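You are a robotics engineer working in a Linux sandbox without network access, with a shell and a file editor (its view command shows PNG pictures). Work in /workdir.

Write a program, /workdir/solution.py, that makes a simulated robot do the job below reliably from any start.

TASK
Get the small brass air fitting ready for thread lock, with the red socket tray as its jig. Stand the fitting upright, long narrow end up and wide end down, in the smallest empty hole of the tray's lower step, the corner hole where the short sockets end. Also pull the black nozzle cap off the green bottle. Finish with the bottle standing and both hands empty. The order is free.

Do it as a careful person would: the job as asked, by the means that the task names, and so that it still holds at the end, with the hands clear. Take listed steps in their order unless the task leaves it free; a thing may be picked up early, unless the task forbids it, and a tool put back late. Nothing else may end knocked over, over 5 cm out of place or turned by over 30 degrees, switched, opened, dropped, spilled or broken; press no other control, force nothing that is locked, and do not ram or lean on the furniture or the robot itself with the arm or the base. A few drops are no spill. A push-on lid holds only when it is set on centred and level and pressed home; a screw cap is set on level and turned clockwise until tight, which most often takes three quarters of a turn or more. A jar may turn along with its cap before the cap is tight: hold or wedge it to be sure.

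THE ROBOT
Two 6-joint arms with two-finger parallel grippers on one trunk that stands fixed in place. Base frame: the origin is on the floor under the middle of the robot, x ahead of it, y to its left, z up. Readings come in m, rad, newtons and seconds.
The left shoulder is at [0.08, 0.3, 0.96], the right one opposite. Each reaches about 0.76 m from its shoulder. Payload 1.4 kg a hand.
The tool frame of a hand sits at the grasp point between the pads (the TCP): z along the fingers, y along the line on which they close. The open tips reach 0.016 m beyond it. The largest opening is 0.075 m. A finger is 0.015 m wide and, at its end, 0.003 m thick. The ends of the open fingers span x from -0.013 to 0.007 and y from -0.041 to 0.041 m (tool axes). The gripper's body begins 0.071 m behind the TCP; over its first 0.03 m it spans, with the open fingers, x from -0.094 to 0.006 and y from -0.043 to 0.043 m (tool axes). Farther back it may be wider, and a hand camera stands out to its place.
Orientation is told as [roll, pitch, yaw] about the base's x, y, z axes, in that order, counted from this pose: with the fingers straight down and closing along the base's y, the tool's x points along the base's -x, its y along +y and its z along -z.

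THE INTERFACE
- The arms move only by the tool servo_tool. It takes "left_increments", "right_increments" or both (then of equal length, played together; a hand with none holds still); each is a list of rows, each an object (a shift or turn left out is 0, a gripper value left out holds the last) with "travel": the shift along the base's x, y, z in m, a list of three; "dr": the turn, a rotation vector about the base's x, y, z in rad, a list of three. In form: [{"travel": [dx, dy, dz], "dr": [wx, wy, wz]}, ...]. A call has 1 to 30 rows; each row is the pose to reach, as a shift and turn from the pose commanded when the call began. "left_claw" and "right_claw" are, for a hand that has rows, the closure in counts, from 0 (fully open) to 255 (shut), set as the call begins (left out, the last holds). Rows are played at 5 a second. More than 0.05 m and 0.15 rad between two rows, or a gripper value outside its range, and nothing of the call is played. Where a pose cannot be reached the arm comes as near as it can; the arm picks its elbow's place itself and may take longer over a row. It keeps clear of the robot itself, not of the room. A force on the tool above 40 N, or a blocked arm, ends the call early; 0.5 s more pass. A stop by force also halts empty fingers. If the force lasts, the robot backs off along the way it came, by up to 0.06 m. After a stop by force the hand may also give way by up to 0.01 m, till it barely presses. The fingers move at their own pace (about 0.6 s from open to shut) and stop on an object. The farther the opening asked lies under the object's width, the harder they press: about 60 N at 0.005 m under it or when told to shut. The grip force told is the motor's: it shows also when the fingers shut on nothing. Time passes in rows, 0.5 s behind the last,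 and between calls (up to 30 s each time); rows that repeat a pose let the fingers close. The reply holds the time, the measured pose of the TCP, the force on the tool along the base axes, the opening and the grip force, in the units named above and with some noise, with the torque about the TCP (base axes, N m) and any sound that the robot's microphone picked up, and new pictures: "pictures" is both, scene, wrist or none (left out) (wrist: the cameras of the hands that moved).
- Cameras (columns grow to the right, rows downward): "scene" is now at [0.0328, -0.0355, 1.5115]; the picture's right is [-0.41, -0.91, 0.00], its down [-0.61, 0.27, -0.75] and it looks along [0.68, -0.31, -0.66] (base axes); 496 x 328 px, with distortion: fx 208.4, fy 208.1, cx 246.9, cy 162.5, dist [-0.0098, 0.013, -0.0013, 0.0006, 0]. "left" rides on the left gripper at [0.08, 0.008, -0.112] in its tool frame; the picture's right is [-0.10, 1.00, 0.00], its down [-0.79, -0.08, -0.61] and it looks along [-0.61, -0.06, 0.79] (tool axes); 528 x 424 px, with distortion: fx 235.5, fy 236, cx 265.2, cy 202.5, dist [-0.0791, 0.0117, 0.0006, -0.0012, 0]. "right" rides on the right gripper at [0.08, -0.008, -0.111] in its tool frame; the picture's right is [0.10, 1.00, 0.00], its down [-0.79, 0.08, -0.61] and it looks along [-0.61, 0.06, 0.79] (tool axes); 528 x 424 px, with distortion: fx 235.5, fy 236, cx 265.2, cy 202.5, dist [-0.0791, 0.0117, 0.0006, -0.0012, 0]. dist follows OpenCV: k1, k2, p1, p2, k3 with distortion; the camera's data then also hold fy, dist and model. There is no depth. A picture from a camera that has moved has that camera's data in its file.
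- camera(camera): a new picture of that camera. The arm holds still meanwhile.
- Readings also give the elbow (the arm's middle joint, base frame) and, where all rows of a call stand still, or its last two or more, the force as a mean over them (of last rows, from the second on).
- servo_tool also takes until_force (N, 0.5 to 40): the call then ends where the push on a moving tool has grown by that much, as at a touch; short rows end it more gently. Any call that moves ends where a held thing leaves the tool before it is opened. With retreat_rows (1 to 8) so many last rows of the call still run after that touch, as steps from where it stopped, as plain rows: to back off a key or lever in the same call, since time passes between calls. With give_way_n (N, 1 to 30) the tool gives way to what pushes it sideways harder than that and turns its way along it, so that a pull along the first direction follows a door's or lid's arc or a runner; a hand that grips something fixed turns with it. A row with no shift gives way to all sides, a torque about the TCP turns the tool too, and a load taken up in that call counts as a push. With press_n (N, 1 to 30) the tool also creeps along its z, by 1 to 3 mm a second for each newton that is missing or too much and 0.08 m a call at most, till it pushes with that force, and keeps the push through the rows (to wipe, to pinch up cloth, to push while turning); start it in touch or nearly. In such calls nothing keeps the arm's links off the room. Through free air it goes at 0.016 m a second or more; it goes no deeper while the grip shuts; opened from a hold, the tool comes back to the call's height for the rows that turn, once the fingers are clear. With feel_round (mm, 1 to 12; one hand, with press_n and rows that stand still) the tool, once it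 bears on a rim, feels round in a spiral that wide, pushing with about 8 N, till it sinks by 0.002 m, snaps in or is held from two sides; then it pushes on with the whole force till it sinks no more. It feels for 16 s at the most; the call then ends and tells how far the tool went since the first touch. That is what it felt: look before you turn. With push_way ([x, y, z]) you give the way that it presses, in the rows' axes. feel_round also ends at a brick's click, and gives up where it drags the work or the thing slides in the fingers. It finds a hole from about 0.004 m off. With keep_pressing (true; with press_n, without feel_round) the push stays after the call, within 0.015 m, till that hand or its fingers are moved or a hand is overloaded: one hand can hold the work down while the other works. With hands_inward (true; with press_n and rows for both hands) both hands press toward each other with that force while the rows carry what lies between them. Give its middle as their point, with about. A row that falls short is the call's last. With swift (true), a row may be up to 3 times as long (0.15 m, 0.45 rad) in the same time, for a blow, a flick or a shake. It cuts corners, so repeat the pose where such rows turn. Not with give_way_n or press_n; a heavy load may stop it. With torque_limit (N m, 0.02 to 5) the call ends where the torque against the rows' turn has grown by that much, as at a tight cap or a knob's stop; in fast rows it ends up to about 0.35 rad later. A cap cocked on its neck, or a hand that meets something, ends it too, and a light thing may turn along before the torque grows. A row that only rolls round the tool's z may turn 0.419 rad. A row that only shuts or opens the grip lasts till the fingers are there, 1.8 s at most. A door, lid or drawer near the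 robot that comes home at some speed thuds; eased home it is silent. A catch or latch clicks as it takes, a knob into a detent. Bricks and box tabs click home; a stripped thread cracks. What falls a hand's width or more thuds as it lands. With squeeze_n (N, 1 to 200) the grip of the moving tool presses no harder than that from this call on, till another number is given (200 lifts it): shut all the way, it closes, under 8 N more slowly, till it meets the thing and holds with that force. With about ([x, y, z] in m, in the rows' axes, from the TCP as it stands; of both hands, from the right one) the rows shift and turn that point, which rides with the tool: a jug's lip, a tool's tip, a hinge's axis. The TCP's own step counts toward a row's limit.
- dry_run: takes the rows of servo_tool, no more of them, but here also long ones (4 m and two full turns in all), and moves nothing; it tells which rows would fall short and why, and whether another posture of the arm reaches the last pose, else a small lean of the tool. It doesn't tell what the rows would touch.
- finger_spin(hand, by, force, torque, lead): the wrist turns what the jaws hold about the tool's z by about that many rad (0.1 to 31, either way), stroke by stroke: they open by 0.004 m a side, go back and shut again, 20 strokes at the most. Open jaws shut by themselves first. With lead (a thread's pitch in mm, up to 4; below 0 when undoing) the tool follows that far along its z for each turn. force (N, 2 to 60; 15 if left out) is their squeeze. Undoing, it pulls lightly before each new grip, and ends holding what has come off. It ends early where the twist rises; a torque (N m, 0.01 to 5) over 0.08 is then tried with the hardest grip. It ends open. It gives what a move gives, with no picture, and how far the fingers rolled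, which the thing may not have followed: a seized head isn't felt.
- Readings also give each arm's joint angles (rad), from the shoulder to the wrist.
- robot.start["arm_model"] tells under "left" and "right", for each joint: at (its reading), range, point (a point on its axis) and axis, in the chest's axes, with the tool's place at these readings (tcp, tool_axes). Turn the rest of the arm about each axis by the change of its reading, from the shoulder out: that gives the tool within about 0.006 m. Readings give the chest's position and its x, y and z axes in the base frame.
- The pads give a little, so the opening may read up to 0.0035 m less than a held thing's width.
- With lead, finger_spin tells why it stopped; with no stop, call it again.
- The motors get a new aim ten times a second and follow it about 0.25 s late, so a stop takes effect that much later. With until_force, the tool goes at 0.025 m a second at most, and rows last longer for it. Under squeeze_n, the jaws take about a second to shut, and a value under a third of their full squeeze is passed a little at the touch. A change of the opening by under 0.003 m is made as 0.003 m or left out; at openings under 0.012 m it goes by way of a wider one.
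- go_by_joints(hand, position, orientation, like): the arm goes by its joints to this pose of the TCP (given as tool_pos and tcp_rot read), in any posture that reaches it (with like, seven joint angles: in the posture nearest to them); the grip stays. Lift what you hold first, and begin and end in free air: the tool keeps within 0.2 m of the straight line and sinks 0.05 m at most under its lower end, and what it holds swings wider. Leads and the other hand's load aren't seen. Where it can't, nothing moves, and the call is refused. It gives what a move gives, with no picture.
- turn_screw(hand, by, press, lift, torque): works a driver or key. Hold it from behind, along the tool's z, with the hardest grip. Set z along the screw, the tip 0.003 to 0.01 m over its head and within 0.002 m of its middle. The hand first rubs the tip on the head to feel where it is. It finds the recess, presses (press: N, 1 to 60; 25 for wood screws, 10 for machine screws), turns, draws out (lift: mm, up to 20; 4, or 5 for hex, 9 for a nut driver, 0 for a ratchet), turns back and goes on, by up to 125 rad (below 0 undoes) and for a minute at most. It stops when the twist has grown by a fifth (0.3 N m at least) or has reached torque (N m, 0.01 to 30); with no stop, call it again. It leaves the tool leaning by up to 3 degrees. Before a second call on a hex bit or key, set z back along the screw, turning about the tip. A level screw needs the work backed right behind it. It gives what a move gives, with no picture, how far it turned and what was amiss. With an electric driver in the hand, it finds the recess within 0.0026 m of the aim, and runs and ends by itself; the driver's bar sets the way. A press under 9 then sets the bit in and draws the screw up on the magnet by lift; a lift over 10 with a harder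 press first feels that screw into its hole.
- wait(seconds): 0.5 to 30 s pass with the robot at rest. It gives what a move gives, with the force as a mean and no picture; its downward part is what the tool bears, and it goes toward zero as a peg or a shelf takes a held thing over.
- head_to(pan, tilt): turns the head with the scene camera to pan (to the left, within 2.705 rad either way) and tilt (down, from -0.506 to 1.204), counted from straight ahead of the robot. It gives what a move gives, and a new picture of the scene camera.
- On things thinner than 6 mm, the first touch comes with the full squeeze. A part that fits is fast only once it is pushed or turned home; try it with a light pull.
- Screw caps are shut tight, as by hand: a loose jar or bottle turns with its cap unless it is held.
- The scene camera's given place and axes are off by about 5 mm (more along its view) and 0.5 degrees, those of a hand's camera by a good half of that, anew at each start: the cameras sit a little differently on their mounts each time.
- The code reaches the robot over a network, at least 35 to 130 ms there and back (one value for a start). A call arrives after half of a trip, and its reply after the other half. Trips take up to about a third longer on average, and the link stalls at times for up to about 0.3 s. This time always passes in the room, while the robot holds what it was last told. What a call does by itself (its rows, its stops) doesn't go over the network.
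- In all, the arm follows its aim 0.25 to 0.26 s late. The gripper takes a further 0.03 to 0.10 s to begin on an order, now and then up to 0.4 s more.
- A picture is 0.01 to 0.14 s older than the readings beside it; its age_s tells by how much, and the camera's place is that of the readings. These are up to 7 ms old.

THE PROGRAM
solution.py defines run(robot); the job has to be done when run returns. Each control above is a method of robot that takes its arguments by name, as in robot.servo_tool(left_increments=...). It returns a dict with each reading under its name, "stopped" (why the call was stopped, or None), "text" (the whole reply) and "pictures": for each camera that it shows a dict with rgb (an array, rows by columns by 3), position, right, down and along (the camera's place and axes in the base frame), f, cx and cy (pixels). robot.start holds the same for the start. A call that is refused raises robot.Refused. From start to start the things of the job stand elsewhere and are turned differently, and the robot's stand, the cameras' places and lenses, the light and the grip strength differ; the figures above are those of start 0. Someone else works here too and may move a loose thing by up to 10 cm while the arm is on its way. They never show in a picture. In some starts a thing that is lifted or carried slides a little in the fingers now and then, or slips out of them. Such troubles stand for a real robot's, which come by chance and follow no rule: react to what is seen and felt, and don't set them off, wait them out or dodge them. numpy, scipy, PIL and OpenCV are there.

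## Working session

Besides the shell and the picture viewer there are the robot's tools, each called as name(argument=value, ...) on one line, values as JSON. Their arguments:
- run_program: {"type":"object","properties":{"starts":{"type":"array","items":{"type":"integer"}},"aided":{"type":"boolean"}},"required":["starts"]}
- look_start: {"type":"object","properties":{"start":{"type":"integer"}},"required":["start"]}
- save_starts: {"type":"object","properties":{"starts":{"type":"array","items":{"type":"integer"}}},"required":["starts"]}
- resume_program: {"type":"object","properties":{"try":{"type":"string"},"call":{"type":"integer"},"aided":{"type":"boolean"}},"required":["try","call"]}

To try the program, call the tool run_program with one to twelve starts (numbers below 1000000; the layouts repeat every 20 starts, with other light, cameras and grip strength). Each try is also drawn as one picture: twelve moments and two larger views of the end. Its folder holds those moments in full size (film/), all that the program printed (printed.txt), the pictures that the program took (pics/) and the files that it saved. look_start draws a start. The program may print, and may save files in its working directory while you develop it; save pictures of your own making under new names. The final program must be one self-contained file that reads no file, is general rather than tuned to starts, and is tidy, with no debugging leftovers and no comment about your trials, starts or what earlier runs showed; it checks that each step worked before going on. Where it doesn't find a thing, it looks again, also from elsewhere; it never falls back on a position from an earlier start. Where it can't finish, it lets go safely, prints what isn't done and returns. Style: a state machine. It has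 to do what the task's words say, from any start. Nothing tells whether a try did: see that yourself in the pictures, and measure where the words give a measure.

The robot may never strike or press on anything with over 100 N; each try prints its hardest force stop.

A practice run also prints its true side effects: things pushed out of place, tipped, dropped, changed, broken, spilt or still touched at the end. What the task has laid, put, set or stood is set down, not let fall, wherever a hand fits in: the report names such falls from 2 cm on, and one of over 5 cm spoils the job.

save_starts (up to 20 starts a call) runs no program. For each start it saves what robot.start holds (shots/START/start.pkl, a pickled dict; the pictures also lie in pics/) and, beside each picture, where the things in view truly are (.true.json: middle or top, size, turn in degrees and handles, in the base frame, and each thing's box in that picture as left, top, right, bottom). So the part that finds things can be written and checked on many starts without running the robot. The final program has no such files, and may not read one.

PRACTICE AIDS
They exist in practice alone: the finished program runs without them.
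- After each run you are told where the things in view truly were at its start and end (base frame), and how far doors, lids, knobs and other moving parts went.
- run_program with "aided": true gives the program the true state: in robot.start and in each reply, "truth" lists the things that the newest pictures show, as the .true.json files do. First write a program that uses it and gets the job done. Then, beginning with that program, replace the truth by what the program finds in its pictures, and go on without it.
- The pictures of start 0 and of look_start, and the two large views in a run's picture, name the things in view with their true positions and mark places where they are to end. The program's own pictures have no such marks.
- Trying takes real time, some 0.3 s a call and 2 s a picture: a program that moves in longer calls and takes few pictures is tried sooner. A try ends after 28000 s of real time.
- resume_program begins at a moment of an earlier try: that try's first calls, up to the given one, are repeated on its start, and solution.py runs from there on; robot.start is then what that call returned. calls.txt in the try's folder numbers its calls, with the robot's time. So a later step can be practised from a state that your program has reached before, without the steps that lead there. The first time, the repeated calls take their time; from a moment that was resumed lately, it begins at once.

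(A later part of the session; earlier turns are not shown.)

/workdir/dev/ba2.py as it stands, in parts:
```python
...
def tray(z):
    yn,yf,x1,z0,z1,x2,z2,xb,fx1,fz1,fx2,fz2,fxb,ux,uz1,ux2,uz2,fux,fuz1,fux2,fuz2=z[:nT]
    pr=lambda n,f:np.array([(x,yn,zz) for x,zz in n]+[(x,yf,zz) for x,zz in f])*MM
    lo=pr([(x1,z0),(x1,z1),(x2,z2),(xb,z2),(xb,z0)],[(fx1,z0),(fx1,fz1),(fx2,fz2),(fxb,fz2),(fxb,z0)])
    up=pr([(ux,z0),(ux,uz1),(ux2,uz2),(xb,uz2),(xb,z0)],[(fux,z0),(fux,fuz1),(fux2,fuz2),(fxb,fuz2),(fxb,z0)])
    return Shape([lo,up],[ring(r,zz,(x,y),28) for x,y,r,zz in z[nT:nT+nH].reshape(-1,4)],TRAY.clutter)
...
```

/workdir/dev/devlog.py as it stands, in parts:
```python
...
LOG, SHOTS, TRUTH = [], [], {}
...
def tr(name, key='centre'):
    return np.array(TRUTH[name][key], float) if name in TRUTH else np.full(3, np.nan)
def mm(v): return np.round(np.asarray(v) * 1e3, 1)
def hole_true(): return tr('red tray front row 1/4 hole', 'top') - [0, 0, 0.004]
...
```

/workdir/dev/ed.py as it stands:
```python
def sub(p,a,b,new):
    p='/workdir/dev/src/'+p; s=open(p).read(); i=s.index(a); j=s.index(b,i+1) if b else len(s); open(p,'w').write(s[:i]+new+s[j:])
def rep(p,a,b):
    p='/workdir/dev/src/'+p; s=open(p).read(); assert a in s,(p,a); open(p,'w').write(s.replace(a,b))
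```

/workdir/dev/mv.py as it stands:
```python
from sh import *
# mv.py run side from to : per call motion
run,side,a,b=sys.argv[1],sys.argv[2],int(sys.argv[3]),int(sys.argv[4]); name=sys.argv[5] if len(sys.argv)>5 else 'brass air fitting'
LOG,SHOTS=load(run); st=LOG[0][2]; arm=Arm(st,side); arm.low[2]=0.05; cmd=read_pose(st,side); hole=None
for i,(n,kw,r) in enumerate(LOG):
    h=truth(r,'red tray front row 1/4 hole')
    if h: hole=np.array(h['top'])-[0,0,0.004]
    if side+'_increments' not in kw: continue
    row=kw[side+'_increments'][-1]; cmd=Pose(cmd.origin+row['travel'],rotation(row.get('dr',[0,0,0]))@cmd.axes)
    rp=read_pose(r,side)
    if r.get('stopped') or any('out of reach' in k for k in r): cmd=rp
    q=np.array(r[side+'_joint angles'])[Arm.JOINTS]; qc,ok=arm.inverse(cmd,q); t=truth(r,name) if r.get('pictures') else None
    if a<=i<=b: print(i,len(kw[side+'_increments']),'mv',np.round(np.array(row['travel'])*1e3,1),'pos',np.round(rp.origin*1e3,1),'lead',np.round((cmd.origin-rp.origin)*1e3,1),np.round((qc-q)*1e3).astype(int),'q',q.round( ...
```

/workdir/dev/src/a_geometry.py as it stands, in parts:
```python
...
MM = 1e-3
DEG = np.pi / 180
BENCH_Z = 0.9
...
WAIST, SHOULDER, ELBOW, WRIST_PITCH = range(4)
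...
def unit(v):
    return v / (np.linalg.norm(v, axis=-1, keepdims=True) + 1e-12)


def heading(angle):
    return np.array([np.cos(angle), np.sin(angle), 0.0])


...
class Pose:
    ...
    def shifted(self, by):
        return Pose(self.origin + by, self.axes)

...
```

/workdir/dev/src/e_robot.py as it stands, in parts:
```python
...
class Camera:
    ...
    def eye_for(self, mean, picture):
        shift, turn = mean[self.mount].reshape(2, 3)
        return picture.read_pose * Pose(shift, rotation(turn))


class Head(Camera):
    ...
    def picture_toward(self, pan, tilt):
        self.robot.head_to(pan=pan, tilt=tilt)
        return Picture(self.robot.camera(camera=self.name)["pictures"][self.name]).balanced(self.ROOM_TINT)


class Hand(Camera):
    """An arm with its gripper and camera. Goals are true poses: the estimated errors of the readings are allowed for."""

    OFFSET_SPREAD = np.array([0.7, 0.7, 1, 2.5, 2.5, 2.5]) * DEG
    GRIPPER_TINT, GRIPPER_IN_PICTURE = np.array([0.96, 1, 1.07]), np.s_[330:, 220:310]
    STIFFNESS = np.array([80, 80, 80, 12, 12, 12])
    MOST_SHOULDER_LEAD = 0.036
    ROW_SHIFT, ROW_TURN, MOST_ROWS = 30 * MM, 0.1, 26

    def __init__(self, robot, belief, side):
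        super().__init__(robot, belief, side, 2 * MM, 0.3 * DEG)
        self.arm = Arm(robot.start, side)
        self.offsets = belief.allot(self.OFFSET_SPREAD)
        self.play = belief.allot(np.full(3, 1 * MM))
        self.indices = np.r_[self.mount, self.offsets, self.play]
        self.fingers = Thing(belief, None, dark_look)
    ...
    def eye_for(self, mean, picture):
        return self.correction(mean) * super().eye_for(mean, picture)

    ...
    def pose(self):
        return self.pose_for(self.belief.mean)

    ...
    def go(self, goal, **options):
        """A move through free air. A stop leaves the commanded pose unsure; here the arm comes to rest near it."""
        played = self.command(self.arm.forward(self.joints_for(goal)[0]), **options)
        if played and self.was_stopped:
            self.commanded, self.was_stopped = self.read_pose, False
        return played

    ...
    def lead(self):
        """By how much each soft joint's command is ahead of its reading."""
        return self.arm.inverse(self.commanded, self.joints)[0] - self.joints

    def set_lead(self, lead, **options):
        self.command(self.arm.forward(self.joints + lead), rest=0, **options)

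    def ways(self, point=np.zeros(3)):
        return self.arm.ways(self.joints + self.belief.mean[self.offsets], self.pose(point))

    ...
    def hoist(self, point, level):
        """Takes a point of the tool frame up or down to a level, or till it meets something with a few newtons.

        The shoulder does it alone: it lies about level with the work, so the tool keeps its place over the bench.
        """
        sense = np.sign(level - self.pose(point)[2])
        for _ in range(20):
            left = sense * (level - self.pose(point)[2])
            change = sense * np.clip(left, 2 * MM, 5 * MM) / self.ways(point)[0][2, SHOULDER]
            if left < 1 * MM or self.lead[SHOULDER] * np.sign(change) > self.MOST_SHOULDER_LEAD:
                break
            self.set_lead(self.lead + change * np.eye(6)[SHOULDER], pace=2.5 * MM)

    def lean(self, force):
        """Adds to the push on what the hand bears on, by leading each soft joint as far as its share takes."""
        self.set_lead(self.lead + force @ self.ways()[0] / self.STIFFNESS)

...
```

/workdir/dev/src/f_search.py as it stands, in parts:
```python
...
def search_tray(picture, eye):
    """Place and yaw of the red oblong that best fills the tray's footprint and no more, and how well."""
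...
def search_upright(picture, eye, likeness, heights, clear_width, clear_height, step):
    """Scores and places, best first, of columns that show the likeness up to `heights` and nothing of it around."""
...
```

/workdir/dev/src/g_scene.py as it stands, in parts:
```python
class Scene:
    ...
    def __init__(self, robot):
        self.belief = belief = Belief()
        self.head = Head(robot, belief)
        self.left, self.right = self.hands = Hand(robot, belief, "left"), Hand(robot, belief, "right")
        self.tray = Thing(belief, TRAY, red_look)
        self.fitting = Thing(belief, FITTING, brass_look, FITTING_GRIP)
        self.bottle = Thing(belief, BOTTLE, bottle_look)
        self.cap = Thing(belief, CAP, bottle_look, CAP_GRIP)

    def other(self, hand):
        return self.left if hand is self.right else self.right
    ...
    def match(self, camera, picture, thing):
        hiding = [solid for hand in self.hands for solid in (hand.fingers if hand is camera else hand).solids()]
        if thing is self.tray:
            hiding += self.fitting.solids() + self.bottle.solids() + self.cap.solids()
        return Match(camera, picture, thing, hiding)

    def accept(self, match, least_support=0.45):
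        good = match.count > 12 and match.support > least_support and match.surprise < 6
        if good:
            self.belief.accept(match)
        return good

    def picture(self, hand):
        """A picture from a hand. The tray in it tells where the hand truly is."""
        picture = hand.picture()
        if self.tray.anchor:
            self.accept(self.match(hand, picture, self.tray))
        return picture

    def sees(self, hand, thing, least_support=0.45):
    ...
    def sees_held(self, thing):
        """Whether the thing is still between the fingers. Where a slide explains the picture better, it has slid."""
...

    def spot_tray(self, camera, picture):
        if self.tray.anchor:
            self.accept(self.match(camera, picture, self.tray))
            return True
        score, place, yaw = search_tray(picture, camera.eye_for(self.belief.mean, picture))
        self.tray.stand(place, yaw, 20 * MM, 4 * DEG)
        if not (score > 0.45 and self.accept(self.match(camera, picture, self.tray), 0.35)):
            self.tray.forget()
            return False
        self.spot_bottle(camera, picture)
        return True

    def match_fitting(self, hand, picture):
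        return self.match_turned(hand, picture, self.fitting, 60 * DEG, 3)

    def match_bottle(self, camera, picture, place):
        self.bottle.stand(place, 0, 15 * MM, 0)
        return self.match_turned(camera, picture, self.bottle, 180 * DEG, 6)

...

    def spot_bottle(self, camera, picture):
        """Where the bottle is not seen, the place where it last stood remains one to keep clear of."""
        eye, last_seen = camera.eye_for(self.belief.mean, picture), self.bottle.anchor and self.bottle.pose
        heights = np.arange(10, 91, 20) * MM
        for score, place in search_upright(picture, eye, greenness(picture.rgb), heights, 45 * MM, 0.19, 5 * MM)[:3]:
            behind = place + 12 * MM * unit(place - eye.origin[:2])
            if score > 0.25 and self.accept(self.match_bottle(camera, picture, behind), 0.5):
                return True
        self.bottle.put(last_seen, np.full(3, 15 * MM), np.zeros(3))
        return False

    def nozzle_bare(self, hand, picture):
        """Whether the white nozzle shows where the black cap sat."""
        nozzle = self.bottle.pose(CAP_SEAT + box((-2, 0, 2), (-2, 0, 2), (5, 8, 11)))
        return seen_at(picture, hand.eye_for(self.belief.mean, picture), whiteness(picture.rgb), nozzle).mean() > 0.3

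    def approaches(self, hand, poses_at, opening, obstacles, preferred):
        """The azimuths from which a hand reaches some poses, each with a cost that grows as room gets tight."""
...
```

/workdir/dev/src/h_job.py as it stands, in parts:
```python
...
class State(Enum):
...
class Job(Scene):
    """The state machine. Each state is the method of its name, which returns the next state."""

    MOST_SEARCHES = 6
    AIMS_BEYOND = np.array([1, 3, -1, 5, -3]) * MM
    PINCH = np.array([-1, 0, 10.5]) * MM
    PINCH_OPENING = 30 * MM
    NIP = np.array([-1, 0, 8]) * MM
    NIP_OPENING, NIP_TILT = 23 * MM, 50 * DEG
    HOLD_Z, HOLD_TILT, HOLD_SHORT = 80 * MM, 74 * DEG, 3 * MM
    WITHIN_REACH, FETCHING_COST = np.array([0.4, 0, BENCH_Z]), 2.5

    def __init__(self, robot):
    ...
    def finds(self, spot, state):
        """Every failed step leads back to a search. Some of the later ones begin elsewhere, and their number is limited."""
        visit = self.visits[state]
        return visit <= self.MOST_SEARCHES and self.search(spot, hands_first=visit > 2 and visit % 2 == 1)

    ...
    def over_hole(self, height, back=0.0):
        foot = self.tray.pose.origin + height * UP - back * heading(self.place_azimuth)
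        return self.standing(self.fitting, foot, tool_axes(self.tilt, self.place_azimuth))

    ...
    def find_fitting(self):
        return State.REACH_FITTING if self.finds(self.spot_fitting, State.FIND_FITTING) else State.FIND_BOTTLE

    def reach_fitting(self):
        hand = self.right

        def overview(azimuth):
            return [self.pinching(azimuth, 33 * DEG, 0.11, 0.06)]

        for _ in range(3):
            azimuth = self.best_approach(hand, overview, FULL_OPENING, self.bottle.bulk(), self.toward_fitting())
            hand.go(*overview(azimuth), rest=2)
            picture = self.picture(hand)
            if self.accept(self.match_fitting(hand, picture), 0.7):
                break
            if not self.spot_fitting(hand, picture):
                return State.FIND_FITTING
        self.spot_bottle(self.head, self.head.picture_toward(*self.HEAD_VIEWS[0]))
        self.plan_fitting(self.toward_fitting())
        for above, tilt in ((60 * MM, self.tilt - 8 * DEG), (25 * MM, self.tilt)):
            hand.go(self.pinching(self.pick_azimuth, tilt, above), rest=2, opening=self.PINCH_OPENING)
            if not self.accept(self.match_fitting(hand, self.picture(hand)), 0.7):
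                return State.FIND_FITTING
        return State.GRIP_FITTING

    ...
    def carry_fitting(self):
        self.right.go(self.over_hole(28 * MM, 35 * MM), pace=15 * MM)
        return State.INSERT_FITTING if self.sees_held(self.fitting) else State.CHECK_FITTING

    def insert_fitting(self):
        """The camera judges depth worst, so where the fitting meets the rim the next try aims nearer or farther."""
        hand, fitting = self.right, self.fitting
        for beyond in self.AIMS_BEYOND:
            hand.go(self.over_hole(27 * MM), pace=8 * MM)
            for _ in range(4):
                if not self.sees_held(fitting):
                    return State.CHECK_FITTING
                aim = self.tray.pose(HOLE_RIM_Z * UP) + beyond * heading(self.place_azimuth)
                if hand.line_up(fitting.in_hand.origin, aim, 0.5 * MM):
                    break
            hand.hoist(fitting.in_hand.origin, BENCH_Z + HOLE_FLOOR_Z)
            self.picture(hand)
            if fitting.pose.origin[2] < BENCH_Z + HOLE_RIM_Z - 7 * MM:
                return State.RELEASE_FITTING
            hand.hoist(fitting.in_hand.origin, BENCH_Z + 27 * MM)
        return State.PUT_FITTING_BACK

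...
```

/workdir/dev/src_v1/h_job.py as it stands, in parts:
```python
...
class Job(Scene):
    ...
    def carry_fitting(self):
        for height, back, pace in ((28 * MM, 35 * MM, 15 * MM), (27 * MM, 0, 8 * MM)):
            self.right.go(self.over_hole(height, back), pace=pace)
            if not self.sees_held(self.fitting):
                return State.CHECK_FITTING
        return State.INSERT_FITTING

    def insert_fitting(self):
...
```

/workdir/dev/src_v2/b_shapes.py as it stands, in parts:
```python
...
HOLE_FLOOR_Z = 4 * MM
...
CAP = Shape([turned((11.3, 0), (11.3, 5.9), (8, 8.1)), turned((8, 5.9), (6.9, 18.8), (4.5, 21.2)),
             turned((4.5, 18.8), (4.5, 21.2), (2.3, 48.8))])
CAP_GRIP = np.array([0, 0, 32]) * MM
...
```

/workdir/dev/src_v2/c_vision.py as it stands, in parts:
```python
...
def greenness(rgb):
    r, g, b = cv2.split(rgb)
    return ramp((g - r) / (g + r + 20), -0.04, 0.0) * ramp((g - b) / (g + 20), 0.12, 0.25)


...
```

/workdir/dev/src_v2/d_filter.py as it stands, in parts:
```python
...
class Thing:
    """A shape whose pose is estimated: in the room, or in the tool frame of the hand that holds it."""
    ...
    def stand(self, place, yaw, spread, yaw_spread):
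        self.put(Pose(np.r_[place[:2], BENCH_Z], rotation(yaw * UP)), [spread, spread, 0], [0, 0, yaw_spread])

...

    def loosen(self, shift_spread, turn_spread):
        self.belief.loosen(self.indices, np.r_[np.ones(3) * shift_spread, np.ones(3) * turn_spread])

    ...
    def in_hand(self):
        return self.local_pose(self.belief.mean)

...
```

```bash
cd /workdir/dev; python3 mv.py 016_start7 right 96 135 | cut -c1-150 | sed 's/  */ /g'
```

```text
96 2 mv [-0. -0. 4.9] pos [581.3 21.2 951.7] lead [-0.2 0.8 12.4] [ 0 -27 14 -12 0 0] q [0.63 0.89 0.83 0.65 1.96 0.38] F [0.2, 0.2, -2.3] 
97 2 mv [-0. -0. 4.9] pos [582.1 22.7 958.9] lead [-1.1 -0.8 10.1] [ 0 -26 18 -10 -1 0] q F [7.3, 5.2, 0.8] w 0.0087 
98 3 mv [ -2.8 1.3 -11.7] pos [578.9 22.8 955.6] lead [-0.7 0.4 1.7] [ 0 -8 9 -7 -4 -2] q F [-2.6, -1.5, -2.2] w 0.0087 
99 1 mv [0. 0. 0.] pos [578.9 22.8 955.6] lead [-0.7 0.4 1.7] [ 0 -8 9 -7 -4 -2] q F [-2.0, -2.4, -2.1] w 0.0087 (array([-3., -2., 38.]), 2)
100 1 mv [1.8 3.5 2.4] pos [580.1 25.4 960.5] lead [-0.1 1.3 -0.8] [ 1 -8 21 -22 -1 -1] q F [3.8, 2.4, 0.5] w 0.0087 
101 1 mv [0.8 1.2 0.9] pos [582. 26. 961.2] lead [-1.2 1.9 -0.6] [ 4 -10 21 -19 -1 -1] q F [-8.8, -7.9, -2.6] w 0.0087 
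102 1 mv [-0.9 0.6 -0.3] pos [581.9 26.3 961.6] lead [-2. 2.2 -1.3] [ 4 -8 21 -16 -1 -1] q F [2.4, 0.1, 1.4] w 0.0087 
103 1 mv [-0.8 0.3 -0.4] pos [581.6 26.9 960.9] lead [-2.5 1.9 -1. ] [ 5 -8 19 -12 1 1] q F [1.3, 0.4, 0.8] w 0.0087 
104 1 mv [-0.5 -0.2 -0.4] pos [580.5 25.9 955.5] lead [-1.9 2.7 4. ] [ 5 -8 4 -4 1 1] q F [5.1, 4.2, 1.0] w 0.0087 
105 1 mv [0.4 0.6 0.5] pos [580.4 26.1 955.3] lead [-1.4 3.1 4.7] [ 6 -8 4 -7 1 1] q F [0.8, 0.2, -0.5] w 0.0087 
106 1 mv [0.5 0.5 0.5] pos [580.4 26.1 955.8] lead [-0.9 3.6 4.7] [ 6 -8 5 -11 1 1] q F [-4.6, -2.7, -1.5] w 0.0087 
107 1 mv [0.5 0.5 0.5] pos [582.4 27.7 961.5] lead [-2.4 2.4 -0.5] [ 6 -8 18 -11 1 1] q F [9.3, 7.0, 2.2] w 0.0087 
108 1 mv [-1.3 -1. -1.2] pos [581.2 26.6 957.6] lead [-2.5 2.5 2.2] [ 6 -8 7 -3 -1 -1] q F [-2.6, -3.2, -3.7] w 0.0087 
109 1 mv [0. 0. 0.] pos [581.1 26.5 957.3] lead [-2.4 2.6 2.5] [ 6 -8 7 -3 -1 1] q F [-3.3, -3.3, -1.4] w 0.0087 (array([ 0., 2., 39.]), 1)
110 1 mv [-0.7 0.6 -0.2] pos [580.6 27.7 957.4] lead [-2.6 2. 2.2] [ 5 -8 7 -2 -1 -1] q F [-3.1, -2.5, -1.0] w 0.0087 
111 1 mv [-0.2 -0.4 -0.3] pos [580.6 27.8 957.4] lead [-2.8 1.5 1.9] [ 5 -10 7 0 -1 -1] q F [-2.9, -3.0, -1.8] w 0.0087 
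112 1 mv [-0.2 -0.6 -0.3] pos [580.6 27.8 957.5] lead [-3. 1. 1.5] [ 4 -10 9 2 -1 -1] q F [-0.2, -0.5, -1.2] w 0.0087 
113 1 mv [-0.2 -0.5 -0.3] pos [579.9 27.7 956.4] lead [-2.5 0.5 2.2] [ 2 -8 5 4 -1 -1] q F [3.2, 1.4, 1.5] w 0.0087 
114 1 mv [ 0.4 -0.4 0.1] pos [579.8 27.6 956.2] lead [-2. 0.2 2.5] [ 1 -8 5 4 -1 -1] q F [3.8, 2.9, 1.1] w 0.0087 
115 1 mv [ 0.5 -0.3 0.2] pos [580.4 26.8 956.2] lead [-2.1 0.6 2.7] [ 2 -8 5 3 -1 1] q F [4.4, 3.5, 1.9] w 0.0087 
116 1 mv [0. 0. 0.] pos [580.1 27.2 956.1] lead [-1.8 0.2 2.8] [ 0 -8 5 3 -1 -1] q F [2.3, 1.7, 0.1] w 0.0087 (array([-2., 3., 38.]), 1)
117 1 mv [0.4 0.2 0.3] pos [578.8 26.9 955.1] lead [-0. 0.7 4.1] [ 0 -8 5 -7 -1 -1] q F [-3.6, -4.1, -1.6] w 0.0087 
118 1 mv [1.6 0.4 1.1] pos [581.3 27.1 959.6] lead [-1. 0.9 0.8] [ 1 -8 14 -12 -1 -1] q F [7.3, 5.6, 1.4] w 0.0087 
119 1 mv [-0.6 0.3 -0.3] pos [581.1 27.6 959.4] lead [-1.4 0.7 0.7] [ 2 -8 14 -10 -1 -1] q F [2.2, 0.4, 0.7] w 0.0087 
120 1 mv [-0.4 -0.2 -0.3] pos [580.1 27.9 959.1] lead [-0.8 0.2 0.7] [ 0 -8 14 -10 -1 -1] q F [3.9, 2.9, 0.9] w 0.0087 
121 1 mv [ 0.5 -0.4 0.1] pos [580.4 27.4 958.9] lead [-0.6 0.2 1. ] [ 1 -8 14 -10 -1 -1] q F [2.4, 1.5, 0.1] w 0.0087 
122 1 mv [0. 0. 0.] pos [580.4 27.4 958.9] lead [-0.6 0.2 1. ] [ 1 -8 14 -10 -1 -1] q F [2.7, 1.3, 0.2] w 0.0087 (array([-2., 3., 41.]), 1)
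123 1 mv [ 0.4 -0.2 0.2] pos [580.3 27.4 958.8] lead [-0.1 0. 1.3] [ 0 -8 14 -12 -1 -1] q F [-1.5, -2.7, -0.7] w 0.0087 
124 1 mv [ 0.5 -0.3 0.2] pos [580.5 27.1 959.1] lead [0.3 0. 1.2] [ -1 -8 14 -14 -1 -1] q F [-5.9, -3.1, -1.8] w 0.0087 
125 1 mv [0. 0. 0.] pos [580.6 27.1 959.2] lead [0.2 0. 1.1] [ -1 -8 14 -14 -1 -1] q F [-5.1, -5.3, -2.7] w 0.0087 (array([-2., 3., 41.]), 1)
126 2 mv [-0. -0. -4.9] pos [580.9 27.2 959.3] lead [-0.1 -0.1 -4. ] [ -1 -1 14 -13 -1 -1] q F [1.4, 0.4, 0.7] w 0.0087 
127 2 mv [-0. -0. -4.9] pos [579.9 26.7 955.6] lead [ 0.8 0.4 -5.2] [ -1 4 12 -16 -1 -1] q F [-4.1, -3.8, -1.1] w 0.0087 
128 2 mv [-0.1 -0.1 -4.9] pos [579.9 26.9 951.4] lead [ 0.7 0.1 -5.9] [-1 12 -2 -2 -1 -1] q F [-2.8, -3.3, 0.2] w 0.0087 
129 2 mv [-0.1 -0.1 -4.9] pos [580.7 26.9 950.1] lead [-0.2 0.1 -9.6] [-1 17 -2 1 -1 1] q F [-0.7, -0.3, 1.4] w 0.0087 
130 2 mv [-0.1 -0.1 -4.9] pos [580.8 27.4 946.6] lead [ -0.4 -0.6 -11. ] [-1 15 9 -6 -1 -1] q F [0.9, 0.0, 2.2] w 0.0087 
131 2 mv [-0.2 -0.1 -4.9] pos [582.4 27.8 946. ] lead [ -2.2 -1.1 -15.4] [ 1 21 5 5 -1 -1] q F [-4.6, -4.0, 0.3] w 0.0087 
132 2 mv [-0.2 -0.2 -4.9] pos [585.7 30.1 946.1] lead [ -5.7 -3.5 -20.4] [-1 20 16 17 -2 1] q F [4.2, 3.1, 4.2] w 0.0087 
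133 2 mv [-0.2 -0.2 -4.9] pos [586.3 31.3 945.7] lead [ -6.6 -4.9 -24.9] [-1 22 25 17 -4 -1] q F [-2.1, -0.4, 3.8] w 0.0087 
134 2 mv [-0.3 -0.2 -4.9] pos [587.1 31.1 945.7] lead [ -7.6 -4.9 -29.8] [-1 30 21 22 -6 -1] q F [3.9, 2.1, 5.6] w 0.0087 
135 1 mv [0. 0. 0.] pos [587. 31.2 945.4] lead [ -7.5 -5. -29.5] [-1 30 21 22 -6 -1] q [0.64 0.92 0.82 0.61 1.96 0.37] F [-1.8, -0.1, 4.9] w 0.008
```

```bash
cd /workdir/dev; grep -h -A400 "^CARRY_FITTING" ../runs/01[345]_*/trace.txt | awk '/^[A-Z]/{st=$1} / tray /{c[st" "$4]++} END{for(k in c) print k,c[k]}' | sort | head -30; cat > /tmp/e6.py <<'EOF'
import sys; sys.path.insert(0,'/workdir/dev')
from ed import *
sub('e_robot.py','''        The shoulder does it alone''','    def lean(','''        The shoulder does it alone: it lies about level with the work, so the tool keeps its place over the bench.
        The joints that move the tool sideways lose their lead, which would make them creep on meanwhile.
        """
        sense, aim = np.sign(level - self.pose(point)[2]), self.joints + self.lead * self.IN_ARM_PLANE
        for _ in range(20):
            left = sense * (level - self.pose(point)[2])
            change = sense * np.clip(left, 2 * MM, 5 * MM) / self.ways(point)[0][2, SHOULDER]
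            if left < 1 * MM or self.lead[SHOULDER] * np.sign(change) > self.MOST_SHOULDER_LEAD:
                break
            aim[SHOULDER] += change
            self.set_lead(aim - self.joints, pace=2.5 * MM)

''')
rep('e_robot.py','''    MOST_SHOULDER_LEAD = 0.036
''','''    IN_ARM_PLANE = np.array([0, 1, 1, 1, 0, 0])
    MOST_SHOULDER_LEAD = 0.036
''')
rep('h_job.py','np.array([1, 3, -1, 5, -3]) * MM','np.array([0, -1, 1.5, -3, 3.5]) * MM')
rep('d_filter.py','''    def loosen(self, shift_spread, turn_spread):
''','''    def relocated(self, locate):
        """Tells whether `locate` finds the thing anew. If not, what was known of it stays."""
        known = self.belief.mean.copy(), self.belief.covariance.copy(), self.anchor
        found = locate()
        if not found:
            self.belief.mean, self.belief.covariance, self.anchor = known
        return found

    def loosen(self, shift_spread, turn_spread):
''')
sub('g_scene.py','    def spot_tray(','    def match_fitting(','''    def spot_tray(self, camera, picture):
        """Follows the tray, or finds it if it is unknown or the head misses it. Tells whether its place is known."""
        def locate():
            score, place, yaw = search_tray(picture, camera.eye_for(self.belief.mean, picture))
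            self.tray.stand(place, yaw, 20 * MM, 4 * DEG)
            return score > 0.45 and self.accept(self.match(camera, picture, self.tray), 0.35)

        if self.tray.anchor:
            self.tray.loosen(np.array([3, 3, 0]) * MM, np.array([0, 0, 0.5]) * DEG)
            if self.accept(self.match(camera, picture, self.tray), 0.35) or camera is not self.head:
                return True
        return self.tray.relocated(locate) or self.tray.anchor is not None

''')
sub('g_scene.py','    def spot_bottle(','    def nozzle_bare(','''    def spot_bottle(self, camera, picture):
        """Where the bottle is not seen, the place where it last stood remains one to keep clear of."""
        def locate():
            eye, heights = camera.eye_for(self.belief.mean, picture), np.arange(10, 91, 20) * MM
            found = search_upright(picture, eye, greenness(picture.rgb), heights, 45 * MM, 0.19, 5 * MM)
            behind = [place + 12 * MM * unit(place - eye.origin[:2]) for score, place in found[:3] if score > 0.25]
            return any(self.accept(self.match_bottle(camera, picture, place), 0.5) for place in behind)

        return self.bottle.relocated(locate)

    def glance(self):
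        """A look from the head at what may have been moved into the way."""
        picture = self.head.picture_toward(*self.HEAD_VIEWS[0])
        self.spot_tray(self.head, picture)
        self.spot_bottle(self.head, picture)

''')
rep('h_job.py','''        self.spot_bottle(self.head, self.head.picture_toward(*self.HEAD_VIEWS[0]))
''','''        self.glance()
''')
rep('h_job.py','''        return State.REACH_FITTING if self.finds(self.spot_fitting, State.FIND_FITTING) else State.FIND_BOTTLE
''','''        if not self.finds(self.spot_fitting, State.FIND_FITTING):
            return State.FIND_BOTTLE
        self.glance()
        return State.REACH_FITTING
''')
rep('g_scene.py','''        if self.tray.anchor:
            self.accept(self.match(hand, picture, self.tray))
        return picture
''','''        self.tray_in_sight = self.accept(self.match(hand, picture, self.tray))
        return picture
''')
rep('g_scene.py','''        self.cap = Thing(belief, CAP, bottle_look, CAP_GRIP)
''','''        self.cap = Thing(belief, CAP, bottle_look, CAP_GRIP)
        self.tray_in_sight = False
''')
rep('h_job.py','''        return State.INSERT_FITTING if self.sees_held(self.fitting) else State.CHECK_FITTING
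''','''        if not self.sees_held(self.fitting):
            return State.CHECK_FITTING
        return State.INSERT_FITTING if self.tray_in_sight else State.PUT_FITTING_BACK
''')
rep('h_job.py','''            hand.hoist(fitting.in_hand.origin, BENCH_Z + HOLE_FLOOR_Z)
''','''            if not self.tray_in_sight:
                break
            hand.hoist(fitting.in_hand.origin, BENCH_Z + HOLE_FLOOR_Z)
            self.tray.loosen(np.array([0.7, 0.7, 0]) * MM, np.array([0, 0, 0.2]) * DEG)
''')
rep('h_job.py','''"""The camera judges depth worst, so where the fitting meets the rim the next try aims nearer or farther."""''','''"""The camera judges depth worst, so where the fitting stays on the rim the next try aims nearer or farther."""''')
EOF
python3 /tmp/e6.py
cat > devins.py <<'EOF'

def show(s, tag):
    s.picture(s.right); t = TRUTH['brass air fitting']
    print(f'  >> {len(LOG)-1} {tag} true {mm(tr("brass air fitting") - hole_true())} tilt {t["tilt"]} est {mm(s.fitting.pose.origin - s.tray.pose.origin)}')
class TestJob(DevJob):
    def release_fitting(s):
        hand = s.right; show(s, 'in'); k = s.visits[State.RELEASE_FITTING]
        if k >= 6: return super().release_fitting()
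        hand.hoist(s.fitting.in_hand.origin, BENCH_Z + 27 * MM)
        hand.go(s.over_hole(28 * MM, 40 * MM).shifted(40 * MM * heading(k * 2.4 + 1) * [0.5, 1, 0]), pace=10 * MM)
        return State.CARRY_FITTING
    def find_bottle(s): return State.DONE
DevJob = TestJob
EOF
./build.sh devlog.py devjob.py devins.py
```

```text
CARRY_FITTING ok 40
CHECK_BOTTLE ok 36
CHECK_FITTING ok 43
CHECK_NOZZLE ok 2
FETCH_BOTTLE ok 4
FIND_BOTTLE ok 43
FIND_FITTING ok 6
GRIP_FITTING ok 16
HOLD_BOTTLE NO 48
HOLD_BOTTLE ok 181
INSERT_FITTING ok 181
LOOK_AT_BOTTLE ok 37
NIP_CAP ok 108
PLAN_HANDS ok 61
PULL_CAP ok 37
PUT_FITTING_BACK ok 1
REACH_FITTING NO 1
REACH_FITTING ok 13
SET_CAP_DOWN ok 69
```

run_program(starts=[9,7,12,15,11], aided=true)

```text
start 9: the program ran to its end; ended at 242 s after 221 calls; force stops 0; side effects: none; picture: runs/017_start9/film.png
truly, at the start (base frame, m): brass air fitting middle [0.531, -0.257, 0.913], turned 174.0 degrees; red tray front row 1/4 hole top [0.587, -0.176, 0.904], turned -105.0 degrees; thread lock bottle middle [0.491, 0.02, 0.975], turned 10.0 degrees; nozzle cap middle [0.491, 0.02, 1.039], turned 10.0 degrees; tester hex middle [0.453, -0.788, 0.95], turned to 0.0 degrees (shut 0.0, open 60.0); red peak pointer middle [0.498, -0.767, 0.946], turned to 0.0 degrees (shut 0.0, open 62.0); grease brush middle [0.441, 0.672, 0.903], turned -82.0 degrees
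truly, at the end (base frame, m): brass air fitting middle [0.586, -0.177, 0.917], turned 166.0 degrees; red tray front row 1/4 hole top [0.587, -0.176, 0.904], turned -105.0 degrees; thread lock bottle middle [0.491, 0.02, 0.975], turned 10.0 degrees; grease brush middle [0.441, 0.672, 0.903], turned -82.0 degrees; tester hex middle [0.453, -0.788, 0.95], turned to 0.0 degrees (shut 0.0, open 60.0); red peak pointer middle [0.498, -0.767, 0.946], turned to 0.0 degrees (shut 0.0, open 62.0); hand ratchet middle [0.55, 0.718, 0.91], turned -90.0 degrees; hand ratchet drive square middle [0.55, 0.81, 0.921], turned to -0.0 degrees (shut 0.0, open 360.0); battery pack middle [0.68, 0.599, 0.921], turned 97.0 degrees; cordless ratchet trigger middle [0.68, 0.69, 0.946], slid to -0.0 (shut 0.0, open 0.004)
truly, parts that move: tester hex turns from 0 (shut) to 60 (open) degrees: 0 at the start, 0 to 0 on the way, 0 at the end; red peak pointer turns from 0 (shut) to 62 (open) degrees: 0 at the start, 0 to 0 on the way, 0 at the end; cordless ratchet trigger slides from 0 (shut) to 4 (open) mm: -0 at the start, -0 to -0 on the way, -0 at the end; hand ratchet drive square turns from 0 (shut) to 360 (open) degrees: -0 at the start, -0 to -0 on the way, -0 at the end
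FINDf REACf GRIPf CARRf INSEf CARRf INSEf CARRf INSEf CARRf INSEf CARRf INSEf CARRf INSEf RELEf CHECf | Not done: the cap is not off the bottle; the bottle was not seen standing.

start 7: the program ran to its end; ended at 307 s after 290 calls; force stops 0; side effects: none; picture: runs/017_start7/film.png
truly, at the start (base frame, m): brass air fitting middle [0.537, -0.047, 0.913], turned -104.0 degrees; red tray front row 1/4 hole top [0.587, 0.024, 0.904], turned -105.0 degrees; thread lock bottle middle [0.524, 0.161, 0.975], turned -89.0 degrees; nozzle cap middle [0.524, 0.161, 1.039], turned -89.0 degrees; short socket middle [0.641, 0.204, 0.918], turned -103.0 degrees; short socket middle [0.633, 0.176, 0.918], turned -105.0 degrees; short socket middle [0.625, 0.15, 0.918], turned -109.0 degrees; short socket middle [0.618, 0.126, 0.918], turned -35.0 degrees; short socket middle [0.61, 0.105, 0.917], turned -139.0 degrees; short socket middle [0.604, 0.084, 0.917], turned -107.0 degrees; socket tray middle [0.654, 0.182, 0.919], turned -105.0 degrees; short socket middle [0.599, 0.064, 0.917], turned -131.0 degrees; deep socket middle [0.678, 0.185, 0.935], turned -113.0 degrees; deep socket middle [0.669, 0.158, 0.935], turned -85.0 degrees; deep socket middle [0.686, 0.212, 0.935], turned -83.0 degrees; short socket middle [0.593, 0.044, 0.917], turned -111.0 degrees
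truly, at the end (base frame, m): brass air fitting middle [0.586, 0.024, 0.917], turned -108.0 degrees; red tray front row 1/4 hole top [0.587, 0.024, 0.904], turned -105.0 degrees; thread lock bottle middle [0.524, 0.161, 0.975], turned -89.0 degrees; tester hex middle [0.453, -0.588, 0.95], turned to 0.0 degrees (shut 0.0, open 60.0); red peak pointer middle [0.498, -0.567, 0.946], turned to 0.0 degrees (shut 0.0, open 62.0); nozzle cap middle [0.524, 0.161, 1.039], turned -89.0 degrees
truly, parts that move: tester hex turns from 0 (shut) to 60 (open) degrees: 0 at the start, 0 to 0 on the way, 0 at the end; red peak pointer turns from 0 (shut) to 62 (open) degrees: 0 at the start, 0 to 0 on the way, 0 at the end
FINDf REACf GRIPf CARRf INSEf CARRf INSEf CARRf INSEf CARRf INSEf CARRf INSEf CARRf INSEf RELEf CHECf | Not done: the cap is not off the bottle; the bottle was not seen standing.

start 12: the program ran to its end; ended at 260 s after 241 calls; force stops 0; side effects: none; picture: runs/017_start12/film.png
truly, at the start (base frame, m): brass air fitting middle [0.586, -0.166, 0.913], turned -64.0 degrees; red tray front row 1/4 hole top [0.687, -0.126, 0.904], turned -105.0 degrees; thread lock bottle middle [0.514, 0.14, 0.975], turned 99.0 degrees; nozzle cap middle [0.514, 0.14, 1.039], turned 99.0 degrees; short socket middle [0.693, -0.106, 0.917], turned -111.0 degrees; short socket middle [0.699, -0.086, 0.917], turned -131.0 degrees
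truly, at the end (base frame, m): red tray front row 1/4 hole top [0.687, -0.126, 0.904], turned -105.0 degrees; thread lock bottle middle [0.514, 0.14, 0.975], turned 99.0 degrees; tester hex middle [0.553, -0.738, 0.95], turned to 0.0 degrees (shut 0.0, open 60.0); grease brush middle [0.541, 0.722, 0.903], turned -82.0 degrees; red peak pointer middle [0.598, -0.717, 0.946], turned to 0.0 degrees (shut 0.0, open 62.0); nozzle cap middle [0.514, 0.14, 1.039], turned 99.0 degrees
truly, parts that move: tester hex turns from 0 (shut) to 60 (open) degrees: 0 at the start, 0 to 0 on the way, 0 at the end; red peak pointer turns from 0 (shut) to 62 (open) degrees: 0 at the start, 0 to 0 on the way, 0 at the end
FINDf REACf GRIPf CARRf INSEf CARRf INSEf CARRf INSEf CARRf INSEf CARRf INSEf CARRf INSEf RELEf CHECf | Not done: the cap is not off the bottle; the bottle was not seen standing.

start 15: the program ran to its end; ended at 241 s after 213 calls; force stops 0; side effects: none; picture: runs/017_start15/film.png
truly, at the start (base frame, m): brass air fitting middle [0.48, -0.322, 0.913], turned 84.0 degrees; red tray front row 1/4 hole top [0.587, -0.176, 0.904], turned -105.0 degrees; thread lock bottle middle [0.43, -0.038, 0.975], turned 14.0 degrees; nozzle cap middle [0.43, -0.038, 1.039], turned 14.0 degrees; tester hex middle [0.453, -0.788, 0.95], turned to 0.0 degrees (shut 0.0, open 60.0); red peak pointer middle [0.498, -0.767, 0.946], turned to 0.0 degrees (shut 0.0, open 62.0); grease brush middle [0.441, 0.672, 0.903], turned -82.0 degrees
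truly, at the end (base frame, m): red tray front row 1/4 hole top [0.587, -0.176, 0.904], turned -105.0 degrees; thread lock bottle middle [0.43, -0.038, 0.975], turned 14.0 degrees; grease brush middle [0.441, 0.672, 0.903], turned -82.0 degrees; tester hex middle [0.453, -0.788, 0.95], turned to 0.0 degrees (shut 0.0, open 60.0); red peak pointer middle [0.498, -0.767, 0.946], turned to 0.0 degrees (shut 0.0, open 62.0); hand ratchet middle [0.55, 0.718, 0.91], turned -90.0 degrees; battery pack middle [0.68, 0.599, 0.921], turned 97.0 degrees; cordless ratchet trigger middle [0.68, 0.69, 0.946], slid to -0.0 (shut 0.0, open 0.004)
truly, parts that move: tester hex turns from 0 (shut) to 60 (open) degrees: 0 at the start, 0 to 0 on the way, 0 at the end; red peak pointer turns from 0 (shut) to 62 (open) degrees: 0 at the start, 0 to 0 on the way, 0 at the end; cordless ratchet trigger slides from 0 (shut) to 4 (open) mm: -0 at the start, -0 to -0 on the way, -0 at the end
FINDf REACf GRIPf CARRf INSEf CARRf INSEf CARRf INSEf CARRf INSEf CARRf INSEf CARRf INSEf RELEf CHECf | Not done: the cap is not off the bottle; the bottle was not seen standing.

start 11: the program ran to its end; ended at 255 s after 241 calls; force stops 0; side effects: none; picture: runs/017_start11/film.png
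truly, at the start (base frame, m): brass air fitting middle [0.536, -0.206, 0.913], turned 138.0 degrees; red tray front row 1/4 hole top [0.637, -0.076, 0.904], turned -105.0 degrees; thread lock bottle middle [0.497, 0.274, 0.975], turned -2.0 degrees; nozzle cap middle [0.497, 0.274, 1.039], turned -2.0 degrees; short socket middle [0.643, -0.056, 0.917], turned -111.0 degrees; short socket middle [0.691, 0.104, 0.918], turned -103.0 degrees; short socket middle [0.649, -0.036, 0.917], turned -131.0 degrees; short socket middle [0.683, 0.076, 0.918], turned -105.0 degrees; tester hex middle [0.503, -0.688, 0.95], turned to 0.0 degrees (shut 0.0, open 60.0); red peak pointer middle [0.548, -0.667, 0.946], turned to 0.0 degrees (shut 0.0, open 62.0); short socket middle [0.675, 0.05, 0.918], turned -109.0 degrees; short socket middle [0.654, -0.016, 0.917], turned -107.0 degrees
truly, at the end (base frame, m): red tray front row 1/4 hole top [0.637, -0.076, 0.904], turned -105.0 degrees; thread lock bottle middle [0.497, 0.274, 0.975], turned -2.0 degrees; tester hex middle [0.503, -0.688, 0.95], turned to 0.0 degrees (shut 0.0, open 60.0); nozzle cap middle [0.497, 0.274, 1.039], turned -2.0 degrees; red peak pointer middle [0.548, -0.667, 0.946], turned to 0.0 degrees (shut 0.0, open 62.0)
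truly, parts that move: tester hex turns from 0 (shut) to 60 (open) degrees: 0 at the start, 0 to 0 on the way, 0 at the end; red peak pointer turns from 0 (shut) to 62 (open) degrees: 0 at the start, 0 to 0 on the way, 0 at the end
FINDf REACf GRIPf CARRf INSEf CARRf INSEf CARRf INSEf CARRf INSEf CARRf INSEf CARRf INSEf RELEf CHECf | Not done: the cap is not off the bottle; the bottle was not seen standing.
```

```bash
cd /workdir; ls; ls dev dev/src; wc -l dev/src/*; cat dev/build.sh; ls runs | tail -30
```

```text
dev
pics
runs
shots
solution.py
start0
dev:
ba.py
ba2.pkl
ba2.py
ba3.py
base.py
bl.py
bl2.py
build.sh
cam.py
cases.py
clear.py
clear2.py
core.py
det1.py
devins.py
devjob.py
devlayouts.py
devlog.py
devtest.py
drift.py
ed.py
ex1.py
ex2.py
ex3.py
ex4.py
ex5.py
ex6.py
ex7.py
ex8.py
ex9.py
fing.py
fing2.py
fing3.py
fing4.py
gf.py
h2.py
hand.py
heads.py
iktest.py
jfit.py
jr.py
lay.py
lib.py
meta.pkl
mont.py
moved.py
mv.py
off1.py
off_003_start10.pkl
off_006_start3.pkl
pl.py
plans.py
plans2.py
plot.py
prof.py
pull1.py
reach.py
seat.py
sh.py
shapefit.py
show.py
side.py
sil_003_start10_right.npy
sil_006_start3_left.npy
sil_006_start3_right.npy
slides.py
src
src_v0
src_v1
src_v2
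stiff.py
summ.py
tc.pkl
tc2.pkl
tc3.pkl
tc4.pkl
tc5.pkl
traycal.py
traycal2.py
traycal3.py
traycal4.py
v1.py

dev/src:
a_geometry.py
b_shapes.py
c_vision.py
d_filter.py
e_robot.py
f_search.py
g_scene.py
h_job.py
  154 dev/src/a_geometry.py
   94 dev/src/b_shapes.py
  178 dev/src/c_vision.py
  182 dev/src/d_filter.py
  208 dev/src/e_robot.py
   52 dev/src/f_search.py
  175 dev/src/g_scene.py
  372 dev/src/h_job.py
 1415 total
#!/bin/bash
# build.sh [extra dev files...]
cd /workdir/dev; cat src/*.py "$@" > ../solution.py; python3 -m py_compile ../solution.py && rm -rf ../__pycache__
014_start17
014_start18
014_start19
014_start2012
014_start2133
014_start2244
014_start2367
014_start2471
014_start2586
015_start0
015_start1
015_start10
015_start11
015_start14
015_start2
015_start3
015_start4
015_start5
015_start7
015_start8
015_start9
016_start3
016_start4
016_start7
016_start9
017_start11
017_start12
017_start15
017_start7
017_start9
```

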